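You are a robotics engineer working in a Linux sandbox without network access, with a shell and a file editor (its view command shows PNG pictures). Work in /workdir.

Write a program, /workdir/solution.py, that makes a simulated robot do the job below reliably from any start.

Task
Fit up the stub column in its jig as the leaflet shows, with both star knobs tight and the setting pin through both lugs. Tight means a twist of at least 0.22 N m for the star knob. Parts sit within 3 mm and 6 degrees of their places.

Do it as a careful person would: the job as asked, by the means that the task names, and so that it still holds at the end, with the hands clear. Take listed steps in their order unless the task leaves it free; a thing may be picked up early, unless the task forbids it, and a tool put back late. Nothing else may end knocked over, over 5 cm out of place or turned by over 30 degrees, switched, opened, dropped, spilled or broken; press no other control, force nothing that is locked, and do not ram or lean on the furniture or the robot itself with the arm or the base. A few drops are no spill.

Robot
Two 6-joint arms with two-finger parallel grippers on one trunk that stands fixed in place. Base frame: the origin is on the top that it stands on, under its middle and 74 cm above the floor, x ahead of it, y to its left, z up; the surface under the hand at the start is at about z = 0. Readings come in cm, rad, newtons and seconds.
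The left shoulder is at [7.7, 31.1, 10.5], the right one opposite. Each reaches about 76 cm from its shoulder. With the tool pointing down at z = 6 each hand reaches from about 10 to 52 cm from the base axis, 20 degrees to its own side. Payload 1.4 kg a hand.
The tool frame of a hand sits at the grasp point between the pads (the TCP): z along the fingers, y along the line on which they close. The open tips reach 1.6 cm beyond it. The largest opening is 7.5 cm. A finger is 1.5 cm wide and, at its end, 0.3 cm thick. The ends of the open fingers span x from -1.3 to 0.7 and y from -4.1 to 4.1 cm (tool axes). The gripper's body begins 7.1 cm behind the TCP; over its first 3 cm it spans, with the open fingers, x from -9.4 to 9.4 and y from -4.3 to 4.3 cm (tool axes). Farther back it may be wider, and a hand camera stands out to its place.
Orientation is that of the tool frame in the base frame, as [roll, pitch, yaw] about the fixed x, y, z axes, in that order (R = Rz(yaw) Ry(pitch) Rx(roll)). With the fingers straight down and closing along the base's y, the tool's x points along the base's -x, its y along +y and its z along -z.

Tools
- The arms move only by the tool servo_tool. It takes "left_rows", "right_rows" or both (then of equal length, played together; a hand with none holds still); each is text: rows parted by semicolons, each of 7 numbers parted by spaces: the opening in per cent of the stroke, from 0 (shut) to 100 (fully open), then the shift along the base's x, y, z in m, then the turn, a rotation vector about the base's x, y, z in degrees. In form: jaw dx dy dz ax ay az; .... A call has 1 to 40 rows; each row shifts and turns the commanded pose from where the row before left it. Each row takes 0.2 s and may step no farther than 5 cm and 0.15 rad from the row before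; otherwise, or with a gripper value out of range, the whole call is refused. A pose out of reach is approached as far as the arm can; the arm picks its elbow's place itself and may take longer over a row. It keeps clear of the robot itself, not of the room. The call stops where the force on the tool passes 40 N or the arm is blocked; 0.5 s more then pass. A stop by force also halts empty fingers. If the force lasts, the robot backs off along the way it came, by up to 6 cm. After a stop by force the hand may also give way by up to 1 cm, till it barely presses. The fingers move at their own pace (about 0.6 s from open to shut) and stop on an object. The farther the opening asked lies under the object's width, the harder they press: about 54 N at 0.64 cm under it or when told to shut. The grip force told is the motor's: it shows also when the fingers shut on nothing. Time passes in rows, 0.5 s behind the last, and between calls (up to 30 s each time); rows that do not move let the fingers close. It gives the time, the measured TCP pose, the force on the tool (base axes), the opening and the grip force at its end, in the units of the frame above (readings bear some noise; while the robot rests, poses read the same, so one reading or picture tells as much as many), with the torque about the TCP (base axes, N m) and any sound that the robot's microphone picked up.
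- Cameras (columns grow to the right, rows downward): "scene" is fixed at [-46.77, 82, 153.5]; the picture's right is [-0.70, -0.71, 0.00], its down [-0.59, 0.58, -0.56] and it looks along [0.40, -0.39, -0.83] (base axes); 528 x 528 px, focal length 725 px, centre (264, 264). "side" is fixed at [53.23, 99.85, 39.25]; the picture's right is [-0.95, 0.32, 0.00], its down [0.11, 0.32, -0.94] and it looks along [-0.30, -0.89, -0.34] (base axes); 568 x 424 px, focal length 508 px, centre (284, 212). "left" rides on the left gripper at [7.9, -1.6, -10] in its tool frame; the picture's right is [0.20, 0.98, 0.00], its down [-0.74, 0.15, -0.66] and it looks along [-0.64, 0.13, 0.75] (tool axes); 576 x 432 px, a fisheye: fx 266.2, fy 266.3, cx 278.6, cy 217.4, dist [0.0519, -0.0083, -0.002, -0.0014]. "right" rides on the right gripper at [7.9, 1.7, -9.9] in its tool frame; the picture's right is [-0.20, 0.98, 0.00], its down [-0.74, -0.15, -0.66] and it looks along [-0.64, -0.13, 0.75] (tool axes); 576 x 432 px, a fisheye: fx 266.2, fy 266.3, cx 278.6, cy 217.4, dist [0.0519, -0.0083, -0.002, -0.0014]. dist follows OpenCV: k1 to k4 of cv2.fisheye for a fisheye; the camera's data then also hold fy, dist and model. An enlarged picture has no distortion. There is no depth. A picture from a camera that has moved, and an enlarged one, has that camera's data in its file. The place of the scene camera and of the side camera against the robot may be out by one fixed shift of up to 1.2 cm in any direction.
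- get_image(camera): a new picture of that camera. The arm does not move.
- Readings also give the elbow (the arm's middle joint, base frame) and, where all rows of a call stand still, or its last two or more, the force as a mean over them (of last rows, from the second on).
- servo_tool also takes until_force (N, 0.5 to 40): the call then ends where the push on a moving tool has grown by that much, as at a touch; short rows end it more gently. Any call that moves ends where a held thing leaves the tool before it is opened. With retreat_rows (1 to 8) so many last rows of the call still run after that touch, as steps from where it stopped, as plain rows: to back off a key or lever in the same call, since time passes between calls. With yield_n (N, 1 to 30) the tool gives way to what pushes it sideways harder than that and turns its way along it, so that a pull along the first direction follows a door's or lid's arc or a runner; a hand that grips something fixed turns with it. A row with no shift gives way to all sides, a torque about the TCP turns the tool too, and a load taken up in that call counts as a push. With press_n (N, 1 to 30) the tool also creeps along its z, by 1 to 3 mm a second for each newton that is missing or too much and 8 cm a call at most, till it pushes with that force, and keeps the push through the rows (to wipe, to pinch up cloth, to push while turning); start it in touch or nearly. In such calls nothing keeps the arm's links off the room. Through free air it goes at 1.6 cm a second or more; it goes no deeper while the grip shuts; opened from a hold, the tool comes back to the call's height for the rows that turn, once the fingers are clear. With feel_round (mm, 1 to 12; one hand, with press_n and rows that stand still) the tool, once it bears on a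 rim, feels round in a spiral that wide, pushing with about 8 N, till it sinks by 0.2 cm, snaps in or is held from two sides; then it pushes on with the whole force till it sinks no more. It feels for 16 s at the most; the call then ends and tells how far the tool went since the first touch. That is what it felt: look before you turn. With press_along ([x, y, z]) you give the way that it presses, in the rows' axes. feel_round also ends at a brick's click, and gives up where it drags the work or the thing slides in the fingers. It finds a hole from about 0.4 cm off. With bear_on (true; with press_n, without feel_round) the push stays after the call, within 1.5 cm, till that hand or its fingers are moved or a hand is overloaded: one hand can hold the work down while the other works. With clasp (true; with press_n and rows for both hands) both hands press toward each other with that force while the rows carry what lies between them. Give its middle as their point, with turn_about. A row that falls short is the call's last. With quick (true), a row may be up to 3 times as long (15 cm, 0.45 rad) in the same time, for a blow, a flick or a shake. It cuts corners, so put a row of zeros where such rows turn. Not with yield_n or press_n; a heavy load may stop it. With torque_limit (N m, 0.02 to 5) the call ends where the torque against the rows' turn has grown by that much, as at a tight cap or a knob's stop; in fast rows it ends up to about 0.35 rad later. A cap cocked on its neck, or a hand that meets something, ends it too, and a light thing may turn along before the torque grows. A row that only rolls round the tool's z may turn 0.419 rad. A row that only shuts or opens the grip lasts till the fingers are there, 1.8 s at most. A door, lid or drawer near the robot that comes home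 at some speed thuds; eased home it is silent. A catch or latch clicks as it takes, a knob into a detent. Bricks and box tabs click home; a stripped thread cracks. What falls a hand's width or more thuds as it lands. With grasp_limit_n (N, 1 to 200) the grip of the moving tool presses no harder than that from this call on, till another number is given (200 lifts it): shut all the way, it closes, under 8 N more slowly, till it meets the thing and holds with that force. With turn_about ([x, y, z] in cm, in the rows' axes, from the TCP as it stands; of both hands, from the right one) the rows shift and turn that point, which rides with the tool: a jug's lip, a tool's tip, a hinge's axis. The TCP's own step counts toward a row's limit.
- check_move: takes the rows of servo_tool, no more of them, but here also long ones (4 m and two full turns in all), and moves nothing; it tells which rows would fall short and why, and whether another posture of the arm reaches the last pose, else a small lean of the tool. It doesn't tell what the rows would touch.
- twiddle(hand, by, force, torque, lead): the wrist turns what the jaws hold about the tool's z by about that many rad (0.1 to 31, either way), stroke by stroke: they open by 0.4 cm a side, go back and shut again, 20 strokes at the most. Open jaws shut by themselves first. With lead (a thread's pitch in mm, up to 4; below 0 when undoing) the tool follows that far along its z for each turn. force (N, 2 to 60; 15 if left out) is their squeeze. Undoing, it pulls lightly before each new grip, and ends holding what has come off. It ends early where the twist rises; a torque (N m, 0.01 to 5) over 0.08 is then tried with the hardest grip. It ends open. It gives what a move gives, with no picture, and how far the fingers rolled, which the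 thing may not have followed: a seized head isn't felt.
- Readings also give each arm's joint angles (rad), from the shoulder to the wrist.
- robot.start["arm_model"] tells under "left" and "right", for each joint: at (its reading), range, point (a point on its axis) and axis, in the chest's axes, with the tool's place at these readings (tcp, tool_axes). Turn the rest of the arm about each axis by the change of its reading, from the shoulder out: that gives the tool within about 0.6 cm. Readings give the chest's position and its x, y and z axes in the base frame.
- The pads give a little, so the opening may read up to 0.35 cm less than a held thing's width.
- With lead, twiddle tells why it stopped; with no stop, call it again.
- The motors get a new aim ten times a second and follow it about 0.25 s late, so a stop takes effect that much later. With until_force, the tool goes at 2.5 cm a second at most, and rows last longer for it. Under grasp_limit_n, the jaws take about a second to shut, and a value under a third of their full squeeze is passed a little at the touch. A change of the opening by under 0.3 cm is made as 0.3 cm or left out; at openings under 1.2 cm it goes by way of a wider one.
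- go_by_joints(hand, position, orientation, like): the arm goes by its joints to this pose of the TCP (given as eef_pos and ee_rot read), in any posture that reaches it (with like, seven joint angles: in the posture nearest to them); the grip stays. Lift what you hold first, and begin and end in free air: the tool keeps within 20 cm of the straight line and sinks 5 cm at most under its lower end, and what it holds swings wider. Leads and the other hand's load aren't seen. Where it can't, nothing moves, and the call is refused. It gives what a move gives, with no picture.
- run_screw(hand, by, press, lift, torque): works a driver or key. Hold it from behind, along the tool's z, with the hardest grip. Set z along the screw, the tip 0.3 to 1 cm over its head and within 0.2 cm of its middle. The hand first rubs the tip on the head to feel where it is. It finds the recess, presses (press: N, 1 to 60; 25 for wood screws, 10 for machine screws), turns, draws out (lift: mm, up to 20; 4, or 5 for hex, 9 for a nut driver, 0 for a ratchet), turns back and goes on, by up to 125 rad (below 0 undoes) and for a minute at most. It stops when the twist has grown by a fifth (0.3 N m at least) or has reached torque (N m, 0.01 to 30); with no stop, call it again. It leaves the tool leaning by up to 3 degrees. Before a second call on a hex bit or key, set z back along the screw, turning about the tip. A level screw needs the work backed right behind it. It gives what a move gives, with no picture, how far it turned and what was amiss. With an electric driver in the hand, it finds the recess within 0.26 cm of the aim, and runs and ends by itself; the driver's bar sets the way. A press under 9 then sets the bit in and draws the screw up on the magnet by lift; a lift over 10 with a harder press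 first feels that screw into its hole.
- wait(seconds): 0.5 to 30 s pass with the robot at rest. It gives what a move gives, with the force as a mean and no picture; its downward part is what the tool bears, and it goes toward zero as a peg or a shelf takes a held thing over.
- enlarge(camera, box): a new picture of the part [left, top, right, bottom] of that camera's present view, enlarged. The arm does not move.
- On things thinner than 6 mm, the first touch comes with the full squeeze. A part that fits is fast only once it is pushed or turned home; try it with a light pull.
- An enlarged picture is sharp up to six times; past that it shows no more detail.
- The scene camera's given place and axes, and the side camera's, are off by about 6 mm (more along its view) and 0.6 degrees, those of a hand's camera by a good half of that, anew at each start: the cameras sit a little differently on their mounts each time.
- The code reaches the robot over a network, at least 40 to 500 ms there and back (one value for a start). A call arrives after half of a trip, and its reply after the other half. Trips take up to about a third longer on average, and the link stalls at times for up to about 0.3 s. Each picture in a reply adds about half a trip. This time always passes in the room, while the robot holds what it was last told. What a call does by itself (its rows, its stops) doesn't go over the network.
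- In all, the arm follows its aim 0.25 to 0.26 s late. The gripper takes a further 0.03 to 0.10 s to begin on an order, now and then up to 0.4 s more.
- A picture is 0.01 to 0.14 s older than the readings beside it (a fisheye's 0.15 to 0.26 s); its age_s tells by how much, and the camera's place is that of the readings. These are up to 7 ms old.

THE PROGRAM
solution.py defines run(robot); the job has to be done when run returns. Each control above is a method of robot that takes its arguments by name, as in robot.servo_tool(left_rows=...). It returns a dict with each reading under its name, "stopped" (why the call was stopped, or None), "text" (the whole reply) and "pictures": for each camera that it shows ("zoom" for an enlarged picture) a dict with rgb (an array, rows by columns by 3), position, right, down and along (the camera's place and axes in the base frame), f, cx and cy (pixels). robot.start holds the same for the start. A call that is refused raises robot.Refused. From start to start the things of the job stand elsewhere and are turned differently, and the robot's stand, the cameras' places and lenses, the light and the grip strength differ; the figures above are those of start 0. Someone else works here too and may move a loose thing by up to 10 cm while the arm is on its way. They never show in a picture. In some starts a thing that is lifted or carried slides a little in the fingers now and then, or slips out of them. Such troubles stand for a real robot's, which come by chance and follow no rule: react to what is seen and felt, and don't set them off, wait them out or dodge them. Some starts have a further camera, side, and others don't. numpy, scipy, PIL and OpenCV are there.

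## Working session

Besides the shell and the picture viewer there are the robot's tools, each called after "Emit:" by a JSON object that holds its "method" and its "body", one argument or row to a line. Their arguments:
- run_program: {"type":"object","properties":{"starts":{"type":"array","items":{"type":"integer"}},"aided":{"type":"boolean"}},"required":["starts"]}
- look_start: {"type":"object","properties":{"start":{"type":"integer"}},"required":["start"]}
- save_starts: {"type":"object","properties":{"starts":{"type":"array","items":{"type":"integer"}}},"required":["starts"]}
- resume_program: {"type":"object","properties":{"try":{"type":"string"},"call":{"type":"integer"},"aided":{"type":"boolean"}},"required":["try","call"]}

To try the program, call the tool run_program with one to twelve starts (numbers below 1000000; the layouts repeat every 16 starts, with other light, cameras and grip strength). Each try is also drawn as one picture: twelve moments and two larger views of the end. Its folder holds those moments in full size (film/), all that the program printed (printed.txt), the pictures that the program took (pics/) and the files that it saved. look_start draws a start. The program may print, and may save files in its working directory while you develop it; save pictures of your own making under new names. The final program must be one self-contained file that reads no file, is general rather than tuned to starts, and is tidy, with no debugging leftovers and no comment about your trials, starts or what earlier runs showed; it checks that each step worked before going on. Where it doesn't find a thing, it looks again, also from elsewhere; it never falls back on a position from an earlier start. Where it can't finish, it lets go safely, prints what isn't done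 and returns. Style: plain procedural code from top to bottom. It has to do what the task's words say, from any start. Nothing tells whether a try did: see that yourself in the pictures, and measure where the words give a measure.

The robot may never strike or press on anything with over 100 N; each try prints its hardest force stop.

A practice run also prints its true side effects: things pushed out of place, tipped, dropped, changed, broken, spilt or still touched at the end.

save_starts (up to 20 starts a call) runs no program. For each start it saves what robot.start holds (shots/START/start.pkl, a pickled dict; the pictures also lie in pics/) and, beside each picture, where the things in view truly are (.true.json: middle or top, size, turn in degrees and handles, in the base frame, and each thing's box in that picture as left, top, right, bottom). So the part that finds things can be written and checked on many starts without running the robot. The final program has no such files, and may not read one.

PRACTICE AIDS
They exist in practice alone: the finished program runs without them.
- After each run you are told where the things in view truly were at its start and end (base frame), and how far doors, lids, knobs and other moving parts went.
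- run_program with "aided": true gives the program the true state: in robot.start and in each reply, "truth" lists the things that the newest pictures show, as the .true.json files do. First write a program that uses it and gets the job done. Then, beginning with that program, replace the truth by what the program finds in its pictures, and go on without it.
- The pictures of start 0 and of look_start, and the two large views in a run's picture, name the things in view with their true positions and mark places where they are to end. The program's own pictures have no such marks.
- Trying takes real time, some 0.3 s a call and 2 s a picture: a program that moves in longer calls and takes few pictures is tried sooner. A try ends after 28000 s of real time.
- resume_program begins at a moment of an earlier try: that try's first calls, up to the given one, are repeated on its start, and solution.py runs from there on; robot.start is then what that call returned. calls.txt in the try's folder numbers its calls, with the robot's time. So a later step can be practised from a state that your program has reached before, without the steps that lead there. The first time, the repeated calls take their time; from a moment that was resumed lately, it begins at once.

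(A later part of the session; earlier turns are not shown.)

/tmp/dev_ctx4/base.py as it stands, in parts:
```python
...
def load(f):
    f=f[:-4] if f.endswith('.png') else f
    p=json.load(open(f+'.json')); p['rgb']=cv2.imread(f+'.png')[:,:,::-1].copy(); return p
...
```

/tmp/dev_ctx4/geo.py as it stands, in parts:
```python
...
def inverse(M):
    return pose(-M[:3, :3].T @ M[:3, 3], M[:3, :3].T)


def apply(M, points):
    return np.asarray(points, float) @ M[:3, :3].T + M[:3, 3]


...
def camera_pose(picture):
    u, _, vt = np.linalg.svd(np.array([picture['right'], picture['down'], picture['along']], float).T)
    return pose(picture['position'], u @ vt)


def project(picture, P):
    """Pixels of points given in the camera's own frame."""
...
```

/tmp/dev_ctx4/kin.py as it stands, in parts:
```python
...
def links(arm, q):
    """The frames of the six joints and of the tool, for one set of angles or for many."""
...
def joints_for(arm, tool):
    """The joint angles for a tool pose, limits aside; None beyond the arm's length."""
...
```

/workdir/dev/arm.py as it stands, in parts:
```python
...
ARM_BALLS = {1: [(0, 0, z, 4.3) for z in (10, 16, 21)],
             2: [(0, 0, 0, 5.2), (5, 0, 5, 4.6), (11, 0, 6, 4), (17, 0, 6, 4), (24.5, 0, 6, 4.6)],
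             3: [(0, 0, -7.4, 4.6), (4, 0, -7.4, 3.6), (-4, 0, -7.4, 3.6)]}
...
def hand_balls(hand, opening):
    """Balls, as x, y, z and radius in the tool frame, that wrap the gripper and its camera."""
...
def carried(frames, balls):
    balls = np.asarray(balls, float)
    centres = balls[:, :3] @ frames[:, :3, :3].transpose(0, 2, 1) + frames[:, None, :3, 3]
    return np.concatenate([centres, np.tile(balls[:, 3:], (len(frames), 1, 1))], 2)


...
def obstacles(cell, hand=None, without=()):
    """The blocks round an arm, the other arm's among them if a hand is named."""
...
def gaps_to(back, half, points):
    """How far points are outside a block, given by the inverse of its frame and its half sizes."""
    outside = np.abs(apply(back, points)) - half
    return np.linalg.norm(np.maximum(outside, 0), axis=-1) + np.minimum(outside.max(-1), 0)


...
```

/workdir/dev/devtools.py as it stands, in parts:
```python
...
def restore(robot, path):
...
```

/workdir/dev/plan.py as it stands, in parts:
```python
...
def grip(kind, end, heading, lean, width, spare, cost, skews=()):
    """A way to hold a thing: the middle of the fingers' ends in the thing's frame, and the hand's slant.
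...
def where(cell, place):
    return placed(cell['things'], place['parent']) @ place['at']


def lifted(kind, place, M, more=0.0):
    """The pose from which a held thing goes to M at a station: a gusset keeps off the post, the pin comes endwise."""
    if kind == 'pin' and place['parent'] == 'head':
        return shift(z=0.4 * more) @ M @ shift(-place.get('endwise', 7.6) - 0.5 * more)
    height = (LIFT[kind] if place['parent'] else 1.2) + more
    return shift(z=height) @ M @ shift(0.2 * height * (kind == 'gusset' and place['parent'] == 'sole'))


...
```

```bash
cat /tmp/r2.py; cat > /tmp/g3.py <<'E'
import sys; sys.path.insert(0,'/workdir/dev')
from why import *
from devtools import restore
class R: start=None; Refused=Exception
def explain(cell,hand,q,balls,name):
    frames=links(cell[hand],np.atleast_2d(q)); blocks=obstacles(cell,without=[name])
    limbs = np.concatenate([carried(frames[k], b) for k, b in ARM_BALLS.items()], 1)
    gripper = carried(frames[-1], balls)
    m=(balls[:, 3] > 0) & (balls[:, 3] < 3)
    own = gripper[:, m][:, :, None] - limbs[:, None, :8] * (1, 1, 1, -1)
    d=(np.linalg.norm(own[..., :3], axis=3) - own[..., 3])[0]+2
    i,j=np.unravel_index(d.argmin(),d.shape); out=[(d.min(),'own',balls[m][i],j)]
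    ev=np.concatenate([limbs[:, 3:], gripper], 1)[0]; lab=np.vstack([np.full((limbs.shape[1]-3,4),-99),balls])
    for back,half in zip(*blocks):
        g=gaps_to(back,half,ev[:,:3])-ev[:,3]; out.append((g.min(),(inverse(back)[:3,3],half),lab[g.argmin()],ev[g.argmin()]))
    for o in sorted(out,key=lambda o:o[0])[:4]: print('      ',round(o[0],2),*o[1:])
if __name__=='__main__':
  for run in sys.argv[1:]:
    cell=restore(R,f'/workdir/runs/{run}/cell_fail.pkl'); T=cell['things']
    M=where(cell,GOALS['gusset'][2])
    for lean in (30,34,38,45):
        g=grip('gusset', (-0.85, 0, 2.7), 180, lean, 0.6, 0.6,0)
        for lab,t in (('in',M@g['tool']),('lift',lifted('gusset',GOALS['gusset'][2],M)@g['tool']),('exit0',M@g['tool']@g['exits'][0]),('exit1',M@g['tool']@g['exits'][1])):
            q=joints_for(cell['left'],t); print(lean,lab,q)
            explain(cell,'left',q,hand_balls('left',g['opening']),'gusset 1')
E
cd /tmp; python g3.py 032_start115 | cut -c1-170 | head -90
```

```text
import sys; sys.path.insert(0,'/workdir/dev')
import os; os.chdir('/tmp')
from handle import *
import pickle,time
def explain(cell,hand,q,balls,blocks):
    frames = links(cell[hand], np.atleast_2d(q))
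    limbs = np.concatenate([carried(frames[k], b) for k, b in ARM_BALLS.items()], 1)
    gripper = carried(frames[-1], balls)
    own = gripper[:, (balls[:, 3] > 0) & (balls[:, 3] < 3)][:, :, None] - limbs[:, None, :8] * (1, 1, 1, -1)
    print('  own',(np.linalg.norm(own[..., :3], axis=3) - own[..., 3]).min() + 2)
    ev = np.concatenate([limbs[:, 3:], gripper], 1)[0]
    r=[]
    for back, half in zip(*blocks):
        g=gaps_to(back,half,ev[:,:3])-ev[:,3]; r.append((g.min(),inverse(back)[:3,3],half,g.argmin(),ev[g.argmin()]))
    for x in sorted(r,key=lambda x:x[0])[:3]: print('  ',*x)
for run in ['028_start113','028_start114']:
    cell=pickle.load(open(f'/workdir/runs/{run}/cell_trouble2.pkl','rb'))
    plan,name=cell['plan']; hand=plan['hand']
    M, back = goal_of(cell, plan), inverse(cell['things'][name]['at'])
    balls, blocks = load_balls(cell, hand), obstacles(cell, hand)
    start=joints_now(cell,hand)
    q=joints_for(cell[hand],lifted(kind_of(name), plan['place'], M, 2) @ back)
    print(run); explain(cell,hand,start,balls,blocks); explain(cell,hand,q,balls,blocks)
    t=time.time(); clearance(cell,hand,between(start,q,0.2),balls,blocks); print(time.time()-t,len(balls))
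30 in [-0.28 -0.47  2.46  0.65  0.14  0.24]
       -0.62 (array([32.02, 25.  ,  6.97]), array([2.5, 2.5, 5. ])) [-4.55  1.37 -2.6  -0.  ] [30.14 26.45 11.21 -0.  ]
       0.66 (array([32.01, 25.  , 12.27]), array([2.5, 1. , 0.3])) [-5.27  1.42 -3.4  -0.  ] [30.36 26.5  12.26 -0.  ]
       1.56 (array([ 6. , 30. ,  7.5]), array([5.5, 5.5, 7.5])) [  8.3   -1.66 -10.5    2.1 ] [15.03 23.54 11.59  2.1 ]
       2.45 (array([31.96, 25.05,  2.3 ]), array([6.5, 6.5, 0.3])) [ 0.5  -1.18  1.6   0.  ] [27.86 23.9   5.04  0.  ]
30 lift [-0.29 -0.51  2.38  0.76  0.14  0.25]
       0.27 (array([32.02, 25.  ,  6.97]), array([2.5, 2.5, 5. ])) [-3.21  1.29 -1.1  -0.  ] [29.25 26.37 11.64 -0.  ]
       1.1 (array([ 6. , 30. ,  7.5]), array([5.5, 5.5, 7.5])) [  8.3   -1.66 -10.5    2.1 ] [14.55 23.54 13.99  2.1 ]
       1.65 (array([32.01, 25.  , 12.27]), array([2.5, 1. , 0.3])) [-3.61  1.31 -1.55 -0.  ] [29.37 26.39 12.23 -0.  ]
       4.79 (array([27.17, 29.87,  2.85]), array([0.6 , 0.6 , 0.85])) [0.5  1.18 1.6  0.  ] [27.4  26.27  7.44  0.  ]
30 exit0 [-0.32 -0.59  2.35  0.88  0.16  0.28]
       -0.46 (array([ 6. , 30. ,  7.5]), array([5.5, 5.5, 7.5])) [  8.3   -1.66 -10.5    2.1 ] [12.65 23.56 15.7   2.1 ]
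       2.44 (array([32.02, 25.  ,  6.97]), array([2.5, 2.5, 5. ])) [-2.8   1.26 -0.65 -0.  ] [27.22 26.36 12.75 -0.  ]
       3.76 (array([32.01, 25.  , 12.27]), array([2.5, 1. , 0.3])) [-3.21  1.29 -1.1  -0.  ] [27.35 26.39 13.35 -0.  ]
       6.3 (array([27.17, 29.87,  2.85]), array([0.6 , 0.6 , 0.85])) [0.5  1.18 1.6  0.  ] [25.49 26.3   9.15  0.  ]
30 exit1 [-0.28 -0.49  2.28  0.84  0.14  0.24]
       0.31 (array([32.02, 25.  ,  6.97]), array([2.5, 2.5, 5. ])) [-1.98  1.2   0.25  0.  ] [29.34 26.29 12.21  0.  ]
       1.57 (array([32.01, 25.  , 12.27]), array([2.5, 1. , 0.3])) [-2.39  1.23 -0.2  -0.  ] [29.46 26.31 12.8  -0.  ]
       1.79 (array([ 6. , 30. ,  7.5]), array([5.5, 5.5, 7.5])) [  8.3   -1.66 -10.5    2.1 ] [15.02 23.55 16.34  2.1 ]
       6.46 (array([27.42, 16.06,  4.74]), array([1.9, 1.9, 1.2])) [ 0.5  -1.18  1.6   0.  ] [27.85 23.91  9.79  0.  ]
34 in [-0.3  -0.55  2.52  0.59  0.16  0.25]
       -0.2 (array([32.02, 25.  ,  6.97]), array([2.5, 2.5, 5. ])) [-4.55  1.37 -2.6  -0.  ] [29.72 26.45 11.32 -0.  ]
       1.15 (array([32.01, 25.  , 12.27]), array([2.5, 1. , 0.3])) [-5.27  1.42 -3.4  -0.  ] [29.87 26.5  12.39 -0.  ]
       1.17 (array([ 6. , 30. ,  7.5]), array([5.5, 5.5, 7.5])) [  8.3   -1.66 -10.5    2.1 ] [14.63 23.54 10.65  2.1 ]
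       2.42 (array([31.96, 25.05,  2.3 ]), array([6.5, 6.5, 0.3])) [ 0.5 -0.9  1.6  0. ] [27.88 24.19  5.01  0.  ]
34 lift [-0.31 -0.58  2.44  0.71  0.17  0.25]
       0.55 (array([32.02, 25.  ,  6.97]), array([2.5, 2.5, 5. ])) [-3.21  1.29 -1.1  -0.  ] [28.97 26.37 11.73 -0.  ]
       0.71 (array([ 6. , 30. ,  7.5]), array([5.5, 5.5, 7.5])) [  8.3   -1.66 -10.5    2.1 ] [14.15 23.55 13.05  2.1 ]
       1.97 (array([32.01, 25.  , 12.27]), array([2.5, 1. , 0.3])) [-3.61  1.31 -1.55 -0.  ] [29.05 26.39 12.32 -0.  ]
       4.77 (array([27.17, 29.87,  2.85]), array([0.6 , 0.6 , 0.85])) [0.5  1.18 1.6  0.  ] [27.42 26.27  7.41  0.  ]
34 exit0 [-0.36 -0.67  2.41  0.83  0.19  0.29]
       -1.06 (array([ 6. , 30. ,  7.5]), array([5.5, 5.5, 7.5])) [  8.3   -1.66 -10.5    2.1 ] [11.96 23.57 14.58  2.1 ]
       2.91 (array([32.02, 25.  ,  6.97]), array([2.5, 2.5, 5. ])) [-2.8   1.26 -0.65 -0.  ] [26.7  26.36 12.66 -0.  ]
       4.29 (array([32.01, 25.  , 12.27]), array([2.5, 1. , 0.3])) [-3.21  1.29 -1.1  -0.  ] [26.79 26.39 13.26 -0.  ]
       6.18 (array([27.17, 29.87,  2.85]), array([0.6 , 0.6 , 0.85])) [0.5  1.18 1.6  0.  ] [25.23 26.3   8.94  0.  ]
34 exit1 [-0.3  -0.56  2.34  0.79  0.16  0.25]
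       0.42 (array([32.02, 25.  ,  6.97]), array([2.5, 2.5, 5. ])) [-1.57  1.2   0.7   0.  ] [29.1  26.29 11.67  0.  ]
       1.18 (array([ 6. , 30. ,  7.5]), array([5.5, 5.5, 7.5])) [  8.3   -1.66 -10.5    2.1 ] [14.62 23.55 15.4   2.1 ]
       1.78 (array([32.01, 25.  , 12.27]), array([2.5, 1. , 0.3])) [-2.39  1.23 -0.2  -0.  ] [29.27 26.31 12.87 -0.  ]
       6.44 (array([27.42, 16.06,  4.74]), array([1.9, 1.9, 1.2])) [ 0.5  -1.18  1.6   0.  ] [27.87 23.91  9.76  0.  ]
38 in [-0.33 -0.62  2.58  0.54  0.19  0.25]
       0.22 (array([32.02, 25.  ,  6.97]), array([2.5, 2.5, 5. ])) [-4.55  1.37 -2.6  -0.  ] [29.3  26.46 11.41 -0.  ]
       0.85 (array([ 6. , 30. ,  7.5]), array([5.5, 5.5, 7.5])) [  8.3   -1.66 -10.5    2.1 ] [14.29 23.54  9.68  2.1 ]
       1.65 (array([32.01, 25.  , 12.27]), array([2.5, 1. , 0.3])) [-5.27  1.42 -3.4  -0.  ] [29.37 26.51 12.48 -0.  ]
       2.39 (array([31.96, 25.05,  2.3 ]), array([6.5, 6.5, 0.3])) [ 0.5 -0.9  1.6  0. ] [27.9  24.18  4.99  0.  ]
38 lift [-0.34 -0.65  2.5   0.66  0.2   0.26]
       0.4 (array([ 6. , 30. ,  7.5]), array([5.5, 5.5, 7.5])) [  8.3   -1.66 -10.5    2.1 ] [13.81 23.55 12.08  2.1 ]
       0.83 (array([32.02, 25.  ,  6.97]), array([2.5, 2.5, 5. ])) [-3.21  1.29 -1.1  -0.  ] [28.69 26.37 11.8  -0.  ]
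       2.29 (array([32.01, 25.  , 12.27]), array([2.5, 1. , 0.3])) [-3.61  1.31 -1.55 -0.  ] [28.73 26.4  12.4  -0.  ]
       4.75 (array([27.17, 29.87,  2.85]), array([0.6 , 0.6 , 0.85])) [0.5  1.18 1.6  0.  ] [27.44 26.27  7.38  0.  ]
38 exit0 [-0.39 -0.76  2.48  0.79  0.23  0.31]
       -1.17 (array([ 6. , 30. ,  7.5]), array([5.5, 5.5, 7.5])) [  8.3   -1.66 -10.5    2.1 ] [11.35 23.57 13.42  2.1 ]
       3.37 (array([32.02, 25.  ,  6.97]), array([2.5, 2.5, 5. ])) [-2.39  1.23 -0.2  -0.  ] [26.15 26.34 11.92 -0.  ]
       4.82 (array([32.01, 25.  , 12.27]), array([2.5, 1. , 0.3])) [-3.21  1.29 -1.1  -0.  ] [26.23 26.4  13.13 -0.  ]
       6.05 (array([27.17, 29.87,  2.85]), array([0.6 , 0.6 , 0.85])) [0.5  1.18 1.6  0.  ] [24.98 26.3   8.72  0.  ]
38 exit1 [-0.33 -0.63  2.4   0.73  0.19  0.25]
       0.54 (array([32.02, 25.  ,  6.97]), array([2.5, 2.5, 5. ])) [-1.57  1.2   0.7   0.  ] [28.98 26.29 11.72  0.  ]
       0.83 (array([ 6. , 30. ,  7.5]), array([5.5, 5.5, 7.5])) [  8.3   -1.66 -10.5    2.1 ] [14.28 23.55 14.43  2.1 ]
       1.99 (array([32.01, 25.  , 12.27]), array([2.5, 1. , 0.3])) [-2.39  1.23 -0.2  -0.  ] [29.07 26.32 12.94 -0.  ]
       6.42 (array([27.42, 16.06,  4.74]), array([1.9, 1.9, 1.2])) [ 0.5  -1.18  1.6   0.  ] [27.89 23.91  9.74  0.  ]
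45 in [-0.37 -0.75  2.69  0.45  0.25  0.26]
       0.44 (array([ 6. , 30. ,  7.5]), array([5.5, 5.5, 7.5])) [  8.3   -1.66 -10.5    2.1 ] [13.86 23.54  7.95  2.1 ]
       0.69 (array([32.02, 25.  ,  6.97]), array([2.5, 2.5, 5. ])) [-0.76  1.2   1.6   0.  ] [28.84 26.28  5.83  0.  ]
       2.35 (array([31.96, 25.05,  2.3 ]), array([6.5, 6.5, 0.3])) [ 0.5 -0.9  1.6  0. ] [27.94 24.18  4.94  0.  ]
       2.52 (array([32.01, 25.  , 12.27]), array([2.5, 1. , 0.3])) [-4.55  1.37 -2.6  -0.  ] [28.55 26.46 11.48 -0.  ]
45 lift [-0.38 -0.78  2.6   0.57  0.26  0.27]
       0.0 (array([ 6. , 30. ,  7.5]), array([5.5, 5.5, 7.5])) [  8.3   -1.66 -10.5    2.1 ] [13.38 23.55 10.34  2.1 ]
       1.16 (array([32.02, 25.  ,  6.97]), array([2.5, 2.5, 5. ])) [-0.76  1.2   1.6   0.  ] [28.36 26.28  8.23  0.  ]
       2.84 (array([32.01, 25.  , 12.27]), array([2.5, 1. , 0.3])) [-3.21  1.29 -1.1  -0.  ] [28.18 26.37 11.87 -0.  ]
       4.71 (array([27.17, 29.87,  2.85]), array([0.6 , 0.6 , 0.85])) [0.5  1.18 1.6  0.  ] [27.48 26.27  7.34  0.  ]
45 exit0 [-0.46 -0.9   2.6   0.71  0.32  0.33]
       -1.17 (array([ 6. , 30. ,  7.5]), array([5.5, 5.5, 7.5])) [  8.3   -1.66 -10.5    2.1 ] [10.84 23.57 10.94  2.1 ]
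       3.7 (array([32.02, 25.  ,  6.97]), array([2.5, 2.5, 5. ])) [-0.76  1.2   1.6   0.  ] [25.83 26.31  8.83  0.  ]
       5.34 (array([32.01, 25.  , 12.27]), array([2.5, 1. , 0.3])) [-2.8   1.26 -0.65 -0.  ] [25.68 26.37 11.86 -0.  ]
       5.38 (array([31.96, 25.05,  2.3 ]), array([6.5, 6.5, 0.3])) [ 0.5 -0.9  1.6  0. ] [24.93 24.21  7.94  0.  ]
45 exit1 [-0.37 -0.75  2.49  0.65  0.25  0.26]
       0.43 (array([ 6. , 30. ,  7.5]), array([5.5, 5.5, 7.5])) [  8.3   -1.66 -10.5    2.1 ] [13.84 23.55 12.95  2.1 ]
       0.69 (array([32.02, 25.  ,  6.97]), array([2.5, 2.5, 5. ])) [-0.76  1.2   1.6   0.  ] [28.83 26.29 10.83  0.  ]
       2.25 (array([32.01, 25.  , 12.27]), array([2.5, 1. , 0.3])) [-1.57  1.2   0.7   0.  ] [28.77 26.29 12.04  0.  ]
       6.55 (array([27.42, 16.06,  4.74]), array([1.9, 1.9, 1.2])) [ 0.5  -1.18  1.6   0.  ] [27.93 23.91  9.94  0.  ]
```

```bash
cd /workdir; ls runs/032_start115/film runs/032_start115/pics | head -40; cat > /tmp/b1.py <<'E'
import sys; sys.path.insert(0,'/workdir/dev')
from handle import *
import pickle
s=pickle.load(open('/workdir/shots/3/start.pkl','rb'))
ims=[]
for i in (0,3,11,2):
    s=pickle.load(open(f'/workdir/shots/{i}/start.pkl','rb'))
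    for cam in ('scene','side'):
        if cam in s['pictures']:
            p=s['pictures'][cam]; c=project(p,apply(inverse(camera_pose(p)),[(6,30,8)]))[0].astype(int); print(i,cam,c,p['position'])
            r=45 if cam=='scene' else 90
            im=np.pad(p['rgb'],((200,200),(200,200),(0,0)))[c[1]+200-r:c[1]+200+r,c[0]+200-r:c[0]+200+r]
            ims.append(cv2.resize(im[:,:,::-1],(450,450),interpolation=cv2.INTER_CUBIC))
while len(ims)%3: ims.append(ims[0]*0)
cv2.imwrite('/tmp/a.png',np.vstack([np.hstack(ims[i:i+3]) for i in range(0,len(ims),3)][:2]))
E
python /tmp/b1.py
```

```text
runs/032_start115/film:
00_0s.png
01_33s.png
02_76s.png
03_124s.png
04_189s.png
05_264s.png
06_406s.png
07_588s.png
08_767s.png
09_904s.png
10_1060s.png
11_1195s.png

runs/032_start115/pics:
000_left.json
000_left.png
000_right.json
000_right.png
000_scene.json
000_scene.png
000_side.json
000_side.png
008_left.json
008_left.png
010_zoom.json
010_zoom.png
014_right.json
014_right.png
016_zoom.json
016_zoom.png
020_left.json
020_left.png
024_left.json
024_left.png
027_left.json
027_left.png
031_left.json
031_left.png
034_left.json
0 scene [264 356] [-46.77  82.   153.5 ]
0 side [412 220] [53.23 99.85 39.25]
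3 scene [328 309] [-38.23  89.05  68.96]
3 side [329 238] [-103.99  193.57  101.33]
11 scene [329 310] [-48.39 133.61 130.09]
11 side [119 258] [-37.16 -55.13  57.31]
2 scene [124 316] [-54.74 -55.46  95.39]
2 side [406 174] [ 26.44 124.02  53.94]
```

View /tmp/a.png

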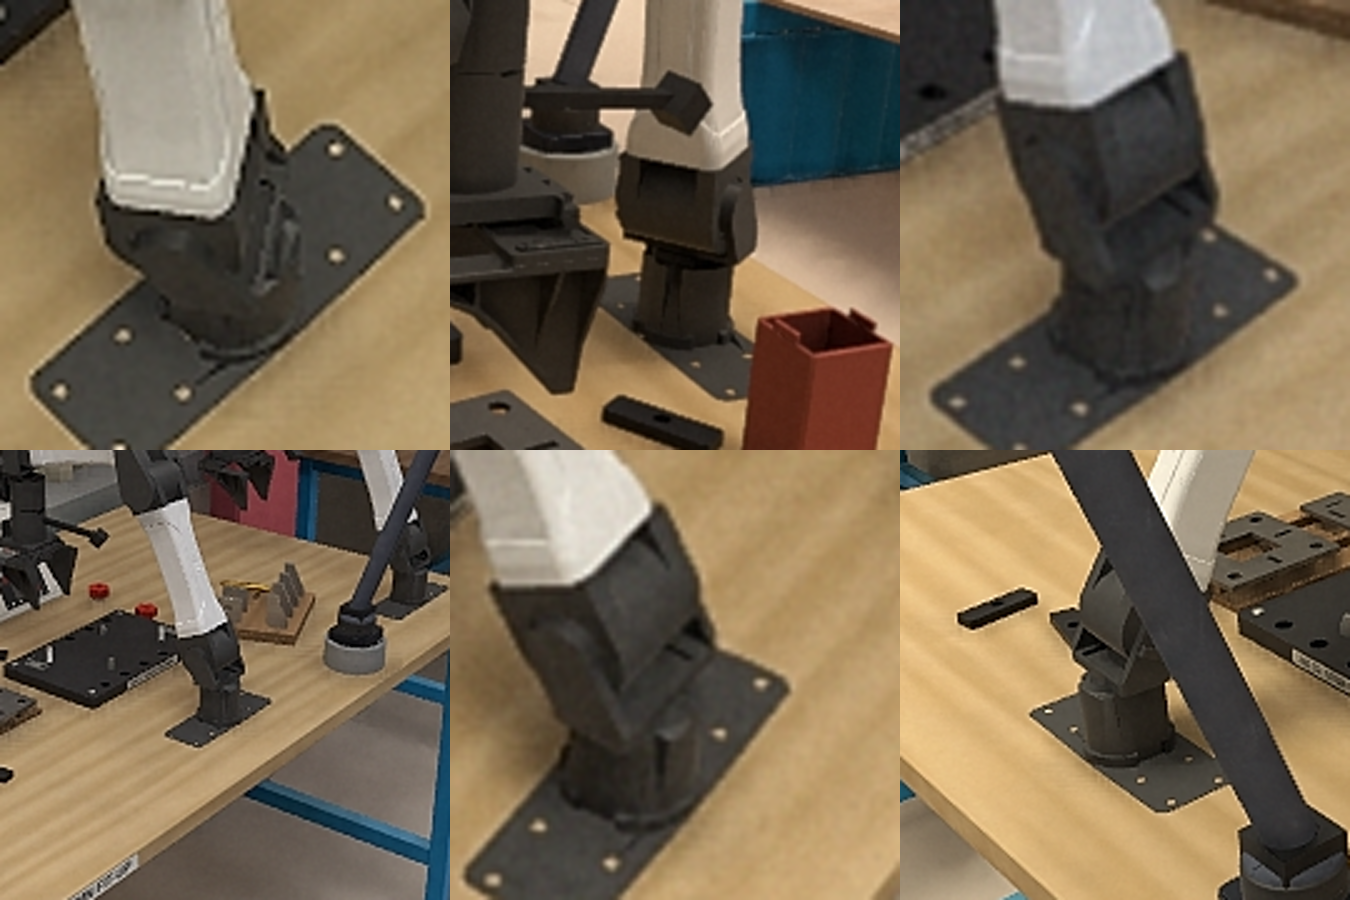

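```bash
cd /workdir/runs; sed -n 60,255p 032_start119/log.txt | grep -v "moved" | cut -c1-170 | head -130
```

```text
DONE sole t 185.3
== checkpoint sole call 77 time 185.3
PICK strap 2 left lean 0 cost 2.58 t 185.3
look 10 strap 2 str2=0.85/353 hand [-0.02 -0.   -0.27 -0.6  -0.95 -0.05]
  miss 2.48 2.99
look 11 strap 2 str2=0.81/378 hand [-0.02  0.01 -0.   -0.37 -0.35  0.02]
  miss 0.25 0.83
  miss 2.12 0.83
look 12 strap 2 str2=0.78/494 hand [ 0.   -0.01  0.06 -0.2   0.76 -0.01]
  miss 0.11 0.72
  shut 2.37
look 13 strap 2 str2=0.80/345 hand [-0.02  0.04 -0.01 -0.1  -0.24  0.02]
  gripped [-0.04 -0.    0.01 -0.07 -0.65  0.32]
look 14 strap 2 str2=0.83/344 hand [0. 0. 0. 0. 0. 0.]
look 15 jig jigg=0.89/210 str2=0.69/86 hand [ 0.05 -0.03 -0.32  0.35 -0.36 -0.1 ]
== checkpoint carried strap 2 call 98 time 224.3
look 16 jig jigg=0.77/302 str2=0.73/310 hand [-0.13 -0.03 -0.06  0.15 -0.12 -0.25]
  lined 0.14 0.64 [ 0.08 -0.11  2.3   0.33 -0.37 -0.41]
look 17 jig jigg=0.76/299 str2=0.76/313 hand [ 0.03  0.02  0.06 -0.06  0.11  0.06]
  lined 0.13 0.5 [-0.08 -0.03  2.4  -0.02  0.45 -0.21]
look 18 jig jigg=0.76/302 str2=0.74/308 hand [ 0.01  0.02 -0.05  0.02 -0.01 -0.01]
  lined 0.04 0.35 [-0.   -0.02  2.27  0.22 -0.2   0.19]
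  seat 0 [-0.03 -0.05  0.    0.41 -0.54  0.19] [-0.6, 0.8, -1.1]
look 19 jig jigg=0.77/342 str2=0.71/261 hand [-0.    0.03  0.06  0.05  0.03  0.  ]
  seat seen [-0.07 -0.04  0.08  0.36 -0.31  0.39]
look 20 strap 2 jigg=0.66/478 str2=0.70/339 hand [ 0.06 -0.02 -0.03 -0.07 -0.13  0.27]
IN PLACE strap 2 0.7 [-0.07  0.02 -0.05  0.46  0.38  0.65]
DONE strap 2 t 258.6
== checkpoint strap 2 call 125 time 258.6
PICK strap 1 left lean -36 cost 12.11 t 258.6
look 21 strap 1 str1=0.90/332 hand [-0.03 -0.03 -0.18  0.03 -0.36  0.01]
  miss 0.38 0.52
look 22 strap 1 str1=0.88/421 hand [-0.01  0.01 -0.01  0.01 -0.34  0.01]
  miss 0.14 0.72
  miss 2.01 0.72
look 23 strap 1 str1=0.86/435 hand [ 0.    0.01  0.   -1.19 -0.7   0.01]
  miss 0.2 1.4
look 24 strap 1 str1=0.84/433 hand [ 0.01  0.02  0.03 -0.14 -0.31  0.01]
  miss 0.15 0.61
  shut 2.34
AGAIN strap 1 strap 1 0.41 0.84
look 25 strap 1 str1=0.84/279 hand [ 0.    0.01 -0.03  1.2  -0.11 -0.  ]
  gripped [ 0.19  0.01  0.27 -0.48 -1.15  0.93]
look 26 strap 1 str1=0.88/327 hand [0. 0. 0. 0. 0. 0.]
look 27 jig jigg=0.84/254 str1=0.66/90 hand [-0.25 -0.11  0.05 -0.14 -0.69 -0.05]
== checkpoint carried strap 1 call 159 time 316.1
look 28 jig jigg=0.72/417 str1=0.80/325 hand [-0.   -0.02 -0.01  0.26  0.01  0.07]
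  lined 0.04 0.84 [ 0.02 -0.01  2.27 -0.05 -0.29 -0.79]
  seat 0 [-0.02 -0.1   0.47 -0.65 -0.02 -0.84] [-0.9, 0.0, 2.4]
look 29 jig jigg=0.71/430 str1=0.80/265 hand [ 0.03  0.14  0.12  0.06 -0.04  0.24]
  seat seen [-0.03 -0.07  0.6  -1.34  2.34 -0.3 ]
look 30 jig jigg=0.72/417 str1=0.82/323 hand [ 0.03 -0.01 -0.09 -0.05 -0.05  0.02]
  lined 0.14 0.42 [-0.04 -0.02  2.17 -0.   -0.41 -0.11]
look 31 jig jigg=0.72/416 str1=0.84/327 hand [-0.02 -0.07 -0.03 -0.1   0.11 -0.2 ]
  lined 0.14 0.16 [-0.11  0.01  2.22  0.15  0.01 -0.06]
look 32 jig jigg=0.71/421 str1=0.83/324 hand [-0.05 -0.08  0.02  0.1  -0.06 -0.12]
  lined 0.11 0.21 [-0.08  0.08  2.31  0.18  0.03 -0.1 ]
  seat 1 [-0.1   0.05  0.46 -0.37  0.12 -0.19] [0.5, 0.3, 2.0]
look 33 jig jigg=0.70/440 str1=0.78/277 hand [ 0.05  0.12  0.07 -0.07 -0.01  0.33]
  seat seen [-0.08  0.01  0.6  -0.41  2.5   0.59]
look 34 jig jigg=0.73/411 str1=0.80/323 hand [ 0.02  0.01 -0.07 -0.03  0.02 -0.06]
  lined 0.13 0.91 [-0.02 -0.08  2.19  0.75 -0.47 -0.2 ]
look 35 jig jigg=0.72/418 str1=0.82/325 hand [-0.03 -0.1  -0.03  0.08  0.08 -0.17]
  lined 0.14 0.49 [-0.13 -0.01  2.26 -0.35 -0.22 -0.27]
look 36 jig jigg=0.74/415 str1=0.81/325 hand [-0.01 -0.02 -0.   -0.09 -0.08 -0.  ]
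  lined 0.1 0.22 [-0.1   0.02  2.32  0.16  0.1  -0.11]
  seat 2 [-0.09  0.09  0.44 -0.08  0.44 -0.11] [0.4, -0.1, 1.5]
look 37 jig jigg=0.71/438 str1=0.82/278 hand [ 0.05  0.15  0.14  0.06 -0.02  0.32]
  seat seen [-0.08  0.02  0.57  0.72  2.9   0.88]
look 38 jig jigg=0.72/412 str1=0.79/325 hand [-0.01 -0.02 -0.12 -0.04  0.09 -0.17]
  lined 0.08 1.24 [-0.02 -0.03  2.23 -0.41 -1.1  -0.4 ]
look 39 jig jigg=0.71/414 str1=0.82/325 hand [-0.03 -0.12  0.01  0.02  0.02 -0.26]
  lined 0.15 0.29 [-0.11  0.09  2.25  0.1   0.05 -0.27]
look 40 jig jigg=0.69/424 str1=0.78/325 hand [-0.    0.01 -0.02 -0.05 -0.05  0.12]
  lined 0.1 0.45 [0.06 0.02 2.22 0.16 0.36 0.22]
  seat 3 [-0.01 -0.04  0.45 -0.39  0.62  0.3 ] [-0.3, 2.2, 3.6]
look 41 jig jigg=0.70/437 str1=0.79/265 hand [ 0.04  0.1   0.1   0.07 -0.03  0.12]
  seat seen [ 0.01 -0.06  0.57 -0.94  2.14  0.53]
look 42 jig jigg=0.71/418 str1=0.79/324 hand [ 0.01 -0.02 -0.1  -0.02  0.04 -0.04]
  lined 0.15 0.9 [-0.01 -0.02  2.16  0.58 -0.61 -0.33]
look 43 jig jigg=0.72/416 str1=0.83/327 hand [-0.04 -0.09 -0.02  0.04  0.11 -0.2 ]
  lined 0.15 0.48 [-0.14  0.02  2.26  0.22 -0.25 -0.35]
look 44 jig jigg=0.71/416 str1=0.81/328 hand [ 0.   -0.02  0.02  0.04 -0.1   0.02]
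  lined 0.08 0.21 [-0.    0.05  2.36  0.09 -0.19  0.03]
  seat 4 [-0.   -0.08  0.46 -0.01  0.1  -0.12] [-1.2, 1.4, 2.8]
look 45 jig jigg=0.72/427 str1=0.81/264 hand [ 0.01  0.1   0.1  -0.04 -0.02  0.19]
  seat seen [-0.06 -0.07  0.59 -1.02  2.23  0.14]
look 46 jig jigg=0.71/431 str1=0.76/326 hand [ 0.04  0.05 -0.1  -0.16  0.04  0.02]
  lined 0.14 0.68 [ 0.08 -0.08  2.23  0.58 -0.35  0.05]
look 47 jig jigg=0.73/413 str1=0.81/325 hand [-0.05 -0.09 -0.03  0.21  0.01 -0.13]
  lined 0.1 0.84 [-0.04  0.08  2.25  0.07 -0.71 -0.44]
  seat 5 [-0.06 -0.    0.4  -0.57 -0.56 -0.41] [-0.6, 0.9, 2.4]
look 48 jig jigg=0.70/432 str1=0.79/267 hand [ 0.03  0.07  0.11  0.01 -0.08  0.25]
  seat seen [-0.08 -0.05  0.55 -0.7   1.39  0.53]
look 49 jig jigg=0.72/420 str1=0.77/324 hand [ 0.    0.01 -0.07 -0.13  0.01 -0.15]
  lined 0.14 1.31 [ 0.04 -0.01  2.17  0.36 -1.15 -0.51]
look 50 jig jigg=0.71/418 str1=0.83/323 hand [-0.06 -0.12 -0.02  0.01  0.06 -0.19]
  lined 0.14 0.11 [-0.08  0.07  2.21 -0.    0.09 -0.06]
look 51 jig jigg=0.71/427 str1=0.79/328 hand [ 0.03  0.05  0.03  0.07 -0.    0.06]
  lined 0.03 0.76 [ 0.02 -0.02  2.32  0.35  0.49  0.47]
  seat 6 [ 0.01 -0.01  0.48  0.02  0.65  0.49] [-0.4, 0.5, 2.4]
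look 52 jig jigg=0.71/436 str1=0.81/266 hand [ 0.02  0.07  0.1   0.05 -0.08  0.32]
  seat seen [-0.02 -0.05  0.62 -0.67  2.8   1.  ]
look 53 jig jigg=0.72/410 str1=0.79/323 hand [-0.01 -0.04 -0.09 -0.08 -0.04 -0.18]
  lined 0.15 0.94 [-0.04 -0.04  2.16  0.85 -0.29 -0.28]
look 54 jig jigg=0.71/415 str1=0.82/326 hand [-0.04 -0.05 -0.05  0.1   0.13 -0.22]
  lined 0.08 0.2 [-0.06  0.04  2.3  -0.04 -0.04 -0.19]
  seat 7 [-0.76 -0.41  2.01 -1.4   3.61 -0.23] [-0.3, 0.1, 5.0]
look 55 jig jigg=0.77/397 str1=0.86/293 hand [ 0.07  0.02  0.24 -0.76 -0.09  0.31]
  seat seen [-1.06 -0.61  2.24 -1.71  6.06  0.21]
TROUBLE the strap 1 did not go into its place None 
== checkpoint trouble 0 call 300 time 521.3
look 56 jig jigg=0.87/238 str1=0.67/91 hand [-0.19  0.05  0.01 -0.08 -0.77  0.25]
== checkpoint carried strap 1 call 303 time 524.4
```

```bash
cd /workdir/dev; cat S; ./S 032_start119:24 032_start119:25 032_start119:29 032_start119:w29; grep -n "TROUBLE\|PICK\|DONE\|gripped" /workdir/runs/032_start119/log.txt | sed -n 1,30p
```

```text
#!/usr/bin/env python
# S run:k run:wk ... (run sticks) -> /tmp/a.png ; tiles 432 px, 4 a row
import sys,glob,cv2,numpy as np
d=sorted(glob.glob('/workdir/runs/*'))[-1]; ims=[]
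for k in sys.argv[1:]:
    if ':' in k: r,k=k.split(':'); d=sorted(glob.glob('/workdir/runs/*start'+r) or glob.glob('/workdir/runs/'+r+'*'))[-1]
    fs=sorted(glob.glob(d+'/snaps/*.jpg')); n=int(k.lstrip('w')); im=cv2.imread(fs[n-1 if n>0 else n])
    im=im[:,:576] if k[0]=='w' else im[:,-576:]
    ims.append(cv2.resize(cv2.dilate(im,np.ones((1,1))),(460,460),interpolation=cv2.INTER_AREA))
while len(ims)>3 and len(ims)%3: ims.append(0*ims[0])
im=np.vstack([np.hstack(ims[i:i+3]) for i in range(0,len(ims),3)])
cv2.imwrite('/tmp/a.png',(255*(im/255.)**0.75).astype(np.uint8))
27:PICK sole left lean 0 cost 2.46 t 123.2
41:  gripped [-0.03  0.   -0.1   0.23 -0.15  0.28]
60:DONE sole t 185.3
62:PICK strap 2 left lean 0 cost 2.58 t 185.3
76:  gripped [-0.04 -0.    0.01 -0.07 -0.65  0.32]
103:DONE strap 2 t 258.6
105:PICK strap 1 left lean -36 cost 12.11 t 258.6
123:  gripped [ 0.19  0.01  0.27 -0.48 -1.15  0.93]
250:TROUBLE the strap 1 did not go into its place None 
376:TROUBLE the strap 1 did not go into its place None 
522:TROUBLE the strap 1 did not go into its place None 
536:DONE strap 1 t 1021.1
537:PICK strap 1 left lean 0 cost 2.47 t 1021.1
551:  gripped [-0.    0.01  0.03  0.13 -0.04  0.38]
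574:DONE strap 1 t 1083.7
576:PICK knob 1 left lean 0 cost 2.88 t 1083.7
590:  gripped [ 0.04 -0.01  0.01 -0.7   0.09 -0.17]
609:DONE knob 1 t 1149.9
662:PICK knob 2 left lean 12 cost 5.47 t 1478.2
679:  gripped [ 0.2  -0.01 -0.02 -0.35  0.32  0.02]
702:DONE knob 2 t 1556.8
777:PICK post left lean 30 cost 2.01 t 1939.2
796:  gripped [-0.07 -0.   -0.02 -0.09  0.11 -0.21]
819:DONE post t 2015.2
821:PICK gusset 1 right lean 0 cost 9.66 t 2015.2
835:  gripped [-0.07 -0.    0.06 -0.23 -0.05 -0.29]
851:DONE gusset 1 t 2076.4
852:PICK gusset 1 left lean 0 cost 4.96 t 2076.4
867:  gripped [ 0.11 -0.03 -0.13 -0.07 -0.2  -0.26]
888:DONE gusset 1 t 2147.6
```

View /tmp/a.png

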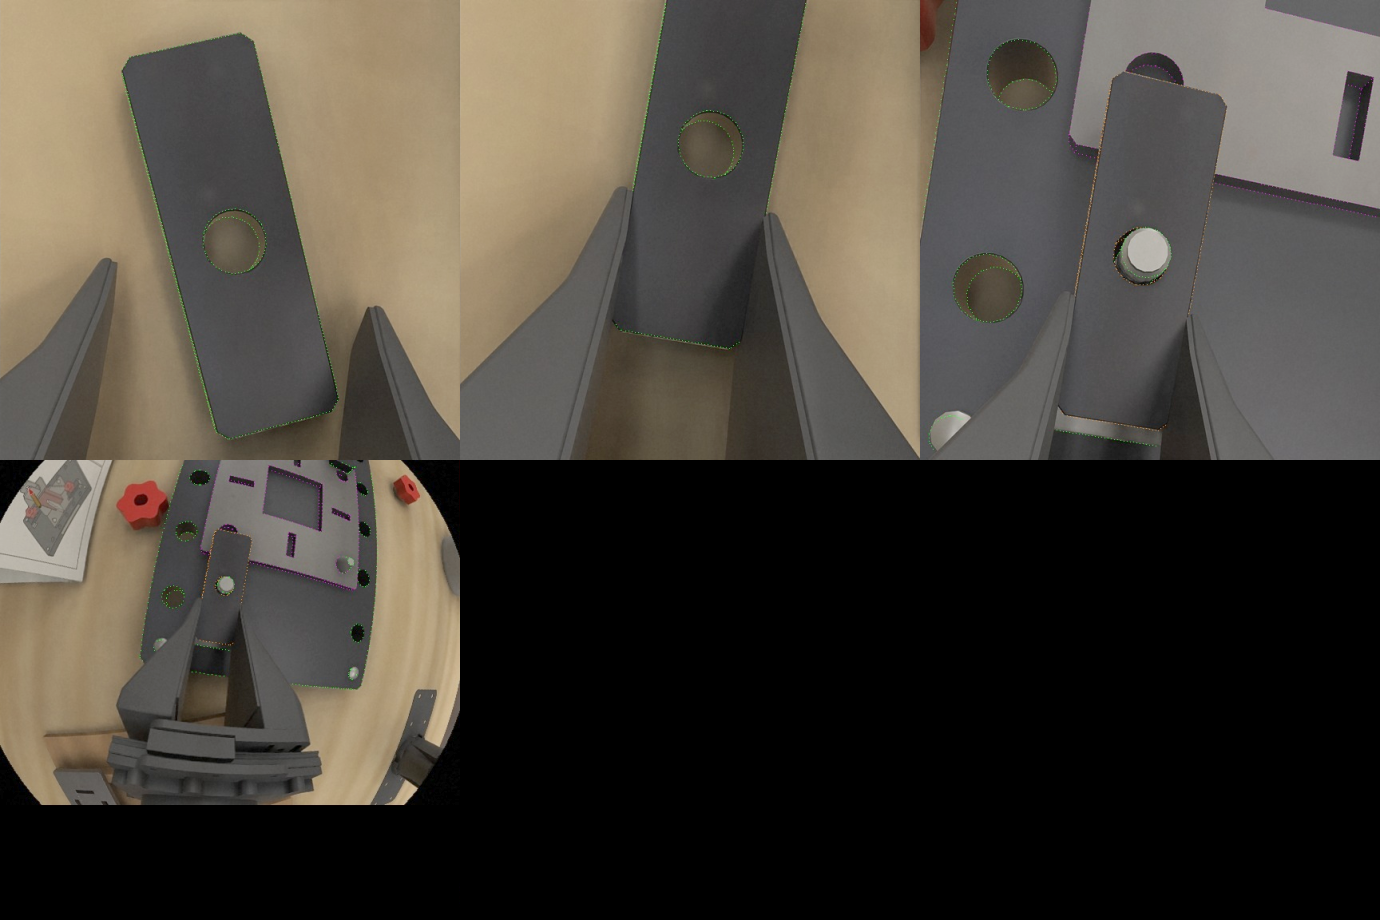

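```bash
cd /workdir/runs; sed -n 105,150p 032_start118/log.txt | grep -v "moved" | cut -c1-170; echo ...; sed -n 425,460p 032_start118/log.txt | grep -v "moved" | cut -c1-170; echo; grep -n -B7 -A8 "TROUBLE" 032_start123/log.txt | grep -v "moved" | cut -c1-200
```

```text
look 21 strap 2 jigg=0.67/508 str2=0.74/429 hand [-0.1  -0.09 -0.03 -0.01 -0.07 -0.23]
IN PLACE strap 2 0.74 [-0.02 -0.09 -0.   -0.21  0.12 -0.26]
DONE strap 2 t 322.7
== checkpoint strap 2 call 139 time 322.7
PICK strap 1 right lean 12 cost 8.56 t 322.7
look 22 strap 1 str1=0.74/437 hand [-0.02 -0.01 -0.24 -0.16  0.16 -0.01]
  miss 2.4 0.3
look 23 strap 1 str1=0.76/471 hand [-0.04 -0.   -0.03 -0.36 -0.1   0.02]
  miss 0.17 0.67
  miss 1.86 0.67
look 24 strap 1 str1=0.76/482 hand [ 0.   -0.    0.    0.03 -0.07 -0.  ]
  miss 1.2 0.33
look 25 strap 1 str1=0.77/480 hand [ 0.   -0.    0.    0.03  0.   -0.  ]
  miss 1.17 0.33
look 26 strap 1 str1=0.77/484 hand [ 0.   -0.    0.02 -0.14  0.07  0.  ]
  miss 1.16 0.38
look 27 strap 1 str1=0.76/481 hand [-0.    0.   -0.02  0.02 -0.13 -0.  ]
TROUBLE the right hand does not get to the strap 1 None 
== checkpoint trouble 0 call 186 time 393.3
look 28 strap 1 str1=0.86/62 hand [-0.01  0.01 -0.09  0.05 -0.07 -0.  ]
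look 29 strap 1 str1=0.84/304 hand [-0.02 -0.01 -0.1   0.23 -0.55  0.01]
PICK strap 1 right lean 24 cost 5.68 t 404.7
look 30 strap 1 str1=0.81/427 hand [ 0.02 -0.01 -0.29 -0.51  0.12 -0.  ]
  miss 2.36 0.78
look 31 strap 1 str1=0.71/468 hand [ 0.01 -0.01  0.03 -0.1  -0.33 -0.  ]
  miss 0.1 0.22
  miss 1.97 0.22
look 32 strap 1 str1=0.75/512 hand [-0.02 -0.01 -0.01 -0.06 -0.09  0.01]
  miss 0.13 0.24
  shut 2.35
look 33 strap 1 str1=0.78/395 hand [ 0.    0.   -0.03  0.15 -0.34 -0.01]
  gripped [ 0.03 -0.01 -0.05 -0.54  0.29  0.1 ]
look 34 strap 1 str1=0.67/394 hand [0. 0. 0. 0. 0. 0.]
...
AGAIN gusset 1 gusset 1 0.65 0.66
look 106 gusset 1 gus1=0.65/300 hand [ 0.    0.01 -0.09  0.02 -0.17  0.  ]
IN PLACE gusset 1 0.65 [ 0.06  0.07  0.    0.    0.   -0.13]
DONE gusset 1 t 1560.3
PICK gusset 1 right lean 45 cost 2.81 t 1560.3
look 107 gusset 1 gus1=0.64/270 hand [ 0.01 -0.05 -0.89  1.84  0.64  0.1 ]
  miss 1.88 5.57
AGAIN gusset 1 gusset 1 0.39 0.43
look 108 gusset 1 gus1=0.43/279 hand [-0.    0.02 -0.53 -1.51 -0.52 -0.  ]
  miss 0.57 3.53
AGAIN gusset 1 gusset 1 0.38 0.24
look 109 gusset 1 gus1=0.38/306 hand [ 0.03  0.04 -0.31 -0.3  -0.19  0.  ]
TROUBLE the gusset 1 is not where it was None 
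== checkpoint trouble 1 call 695 time 1572.9
look 110 gusset 1 gus1=0.69/26 hand [ 0.02  0.03  0.02  0.04  0.01 -0.04]
look 111 gusset 1 gus1=0.74/173 hand [-0.02  0.01 -0.08 -0.41 -0.84 -0.08]
PICK gusset 1 right lean 38 cost 3.74 t 1586.0
look 112 gusset 1 gus1=0.71/232 hand [ 0.02 -0.02 -0.14  0.81  1.1   0.09]
  miss 2.36 4.83
look 113 gusset 1 gus1=0.67/295 hand [-0.    0.02 -0.03 -1.37 -0.23 -0.18]
  miss 0.19 3.61
look 114 gusset 1 gus1=0.70/299 hand [-0.01  0.01  0.   -0.15  0.18  0.01]
  miss 0.16 0.61
  miss 4.64 0.61
look 115 gusset 1 gus1=0.70/358 hand [-0.   -0.05  0.02  0.24 -0.07 -0.01]
  miss 0.23 0.44
look 116 gusset 1 gus1=0.72/359 hand [-0.01  0.01  0.01  0.08 -0.24  0.01]

146-IN PLACE strap 2 0.65 [-0.09 -0.03  0.04  0.01  0.76 -0.06]
147-DONE strap 2 t 285.3
148-== checkpoint strap 2 call 174 time 285.3
149-PICK knob 2 left lean 0 cost 3.12 t 285.3
150-AGAIN knob 2 knob 2 0.08 0.15
151-look 32 knob 2 kno2=0.15/397 hand [-0.02  0.04 -0.04 -0.21  0.28  0.01]
152:TROUBLE the knob 2 is not where it was None 
153-== checkpoint trouble 0 call 178 time 292.8
154-AGAIN knob 2 knob 2 0.17 0.23
155-look 33 knob 2 kno2=0.23/45 hand [-0.16  0.32 -0.13  0.3   0.08 -0.01]
156-AGAIN knob 2 knob 2 0.01 0.22
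157-AGAIN knob 2 knob 2 0.22 0.78
158-look 34 knob 2 kno2=0.78/55 hand [-0.13  0.31 -0.05  0.28  0.1   0.01]
160-PICK knob 2 left lean 24 cost 7.35 t 299.4
--
258-  torque 0.16 167.01
259-  torque 0.35 165.24
260-  torque 0.53 162.97
261-== checkpoint knob 2 call 362 time 704.1
262-PICK knob 1 left lean 12 cost 5.16 t 704.1
263-AGAIN knob 1 knob 1 0.09 0.16
264-look 62 knob 1 kno1=0.16/525 hand [-0.01  0.01 -0.18  0.55 -0.11 -0.  ]
265:TROUBLE the knob 1 is not where it was None 
266-== checkpoint trouble 1 call 366 time 713.7
267-look 63 knob 1 kno1=0.78/46 hand [-0.03  0.02 -0.68 -0.23  0.09  0.01]
269-look 64 knob 1 kno1=0.75/329 hand [ 0.   -0.05 -0.42  1.7  -0.19  0.01]
271-PICK knob 1 left lean -14 cost 6.56 t 725.2
272-look 65 knob 1 kno1=0.71/482 hand [-0.06 -0.02 -1.07  1.4  -0.57  0.  ]
--
387-post tabs [0.76 0.03]
388-AGAIN post post 0.56 0.55
389-look 96 post post=0.56/570 hand [ 0.02 -0.    0.01 -0.08  0.09 -0.02]
391-  gripped [ 0.02  0.01  0.17  0.06 -0.43 -0.43]
392-look 97 post post=0.56/655 hand [0. 0. 0. 0. 0. 0.]
394:TROUBLE the left arm was stopped on its way stopped in row 14 (left hand): the arm was blocked; the commanded pose is now the measured one nts allow a turn about the tool's z of: [2.094, -1.92]
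395-chest position: [-0.0, -0.01, 10.5]
396-chest axes: [[1.0, 0.0, -0.0001], [0.0, 1.0, -0.0001], [0.0001, 0.0001, 1.0]]
397-stops so far: 2, the hardest at 40 N
398-stopped in row 14 (left hand): the arm was blocked; the commanded pose is now the measured one
399-== checkpoint trouble 2 call 573 time 1137.7
400-look 98 post post=0.66/418 hand [0. 0. 0. 0. 0. 0.]
402-== checkpoint carried post call 577 time 1144.4
```

```bash
cd /workdir/dev; ./S 032_start118:26 w26 109 032_start123:w32 w34 w62; grep -n "stopped\|block" /workdir/runs/032_start123/calls.txt | cut -c1-200 | head;  grep -n "stopped\|block" /workdir/runs/032_start124/calls.txt | cut -c1-200| head; sed -n 570,574p /workdir/runs/032_start123/calls.txt | cut -c1-1500
```

```text
570 1133.4 s servo_tool
571 1133.5 s get_image
572 1133.6 s enlarge
573 1137.7 s servo_tool
574 1139.8 s servo_tool
```

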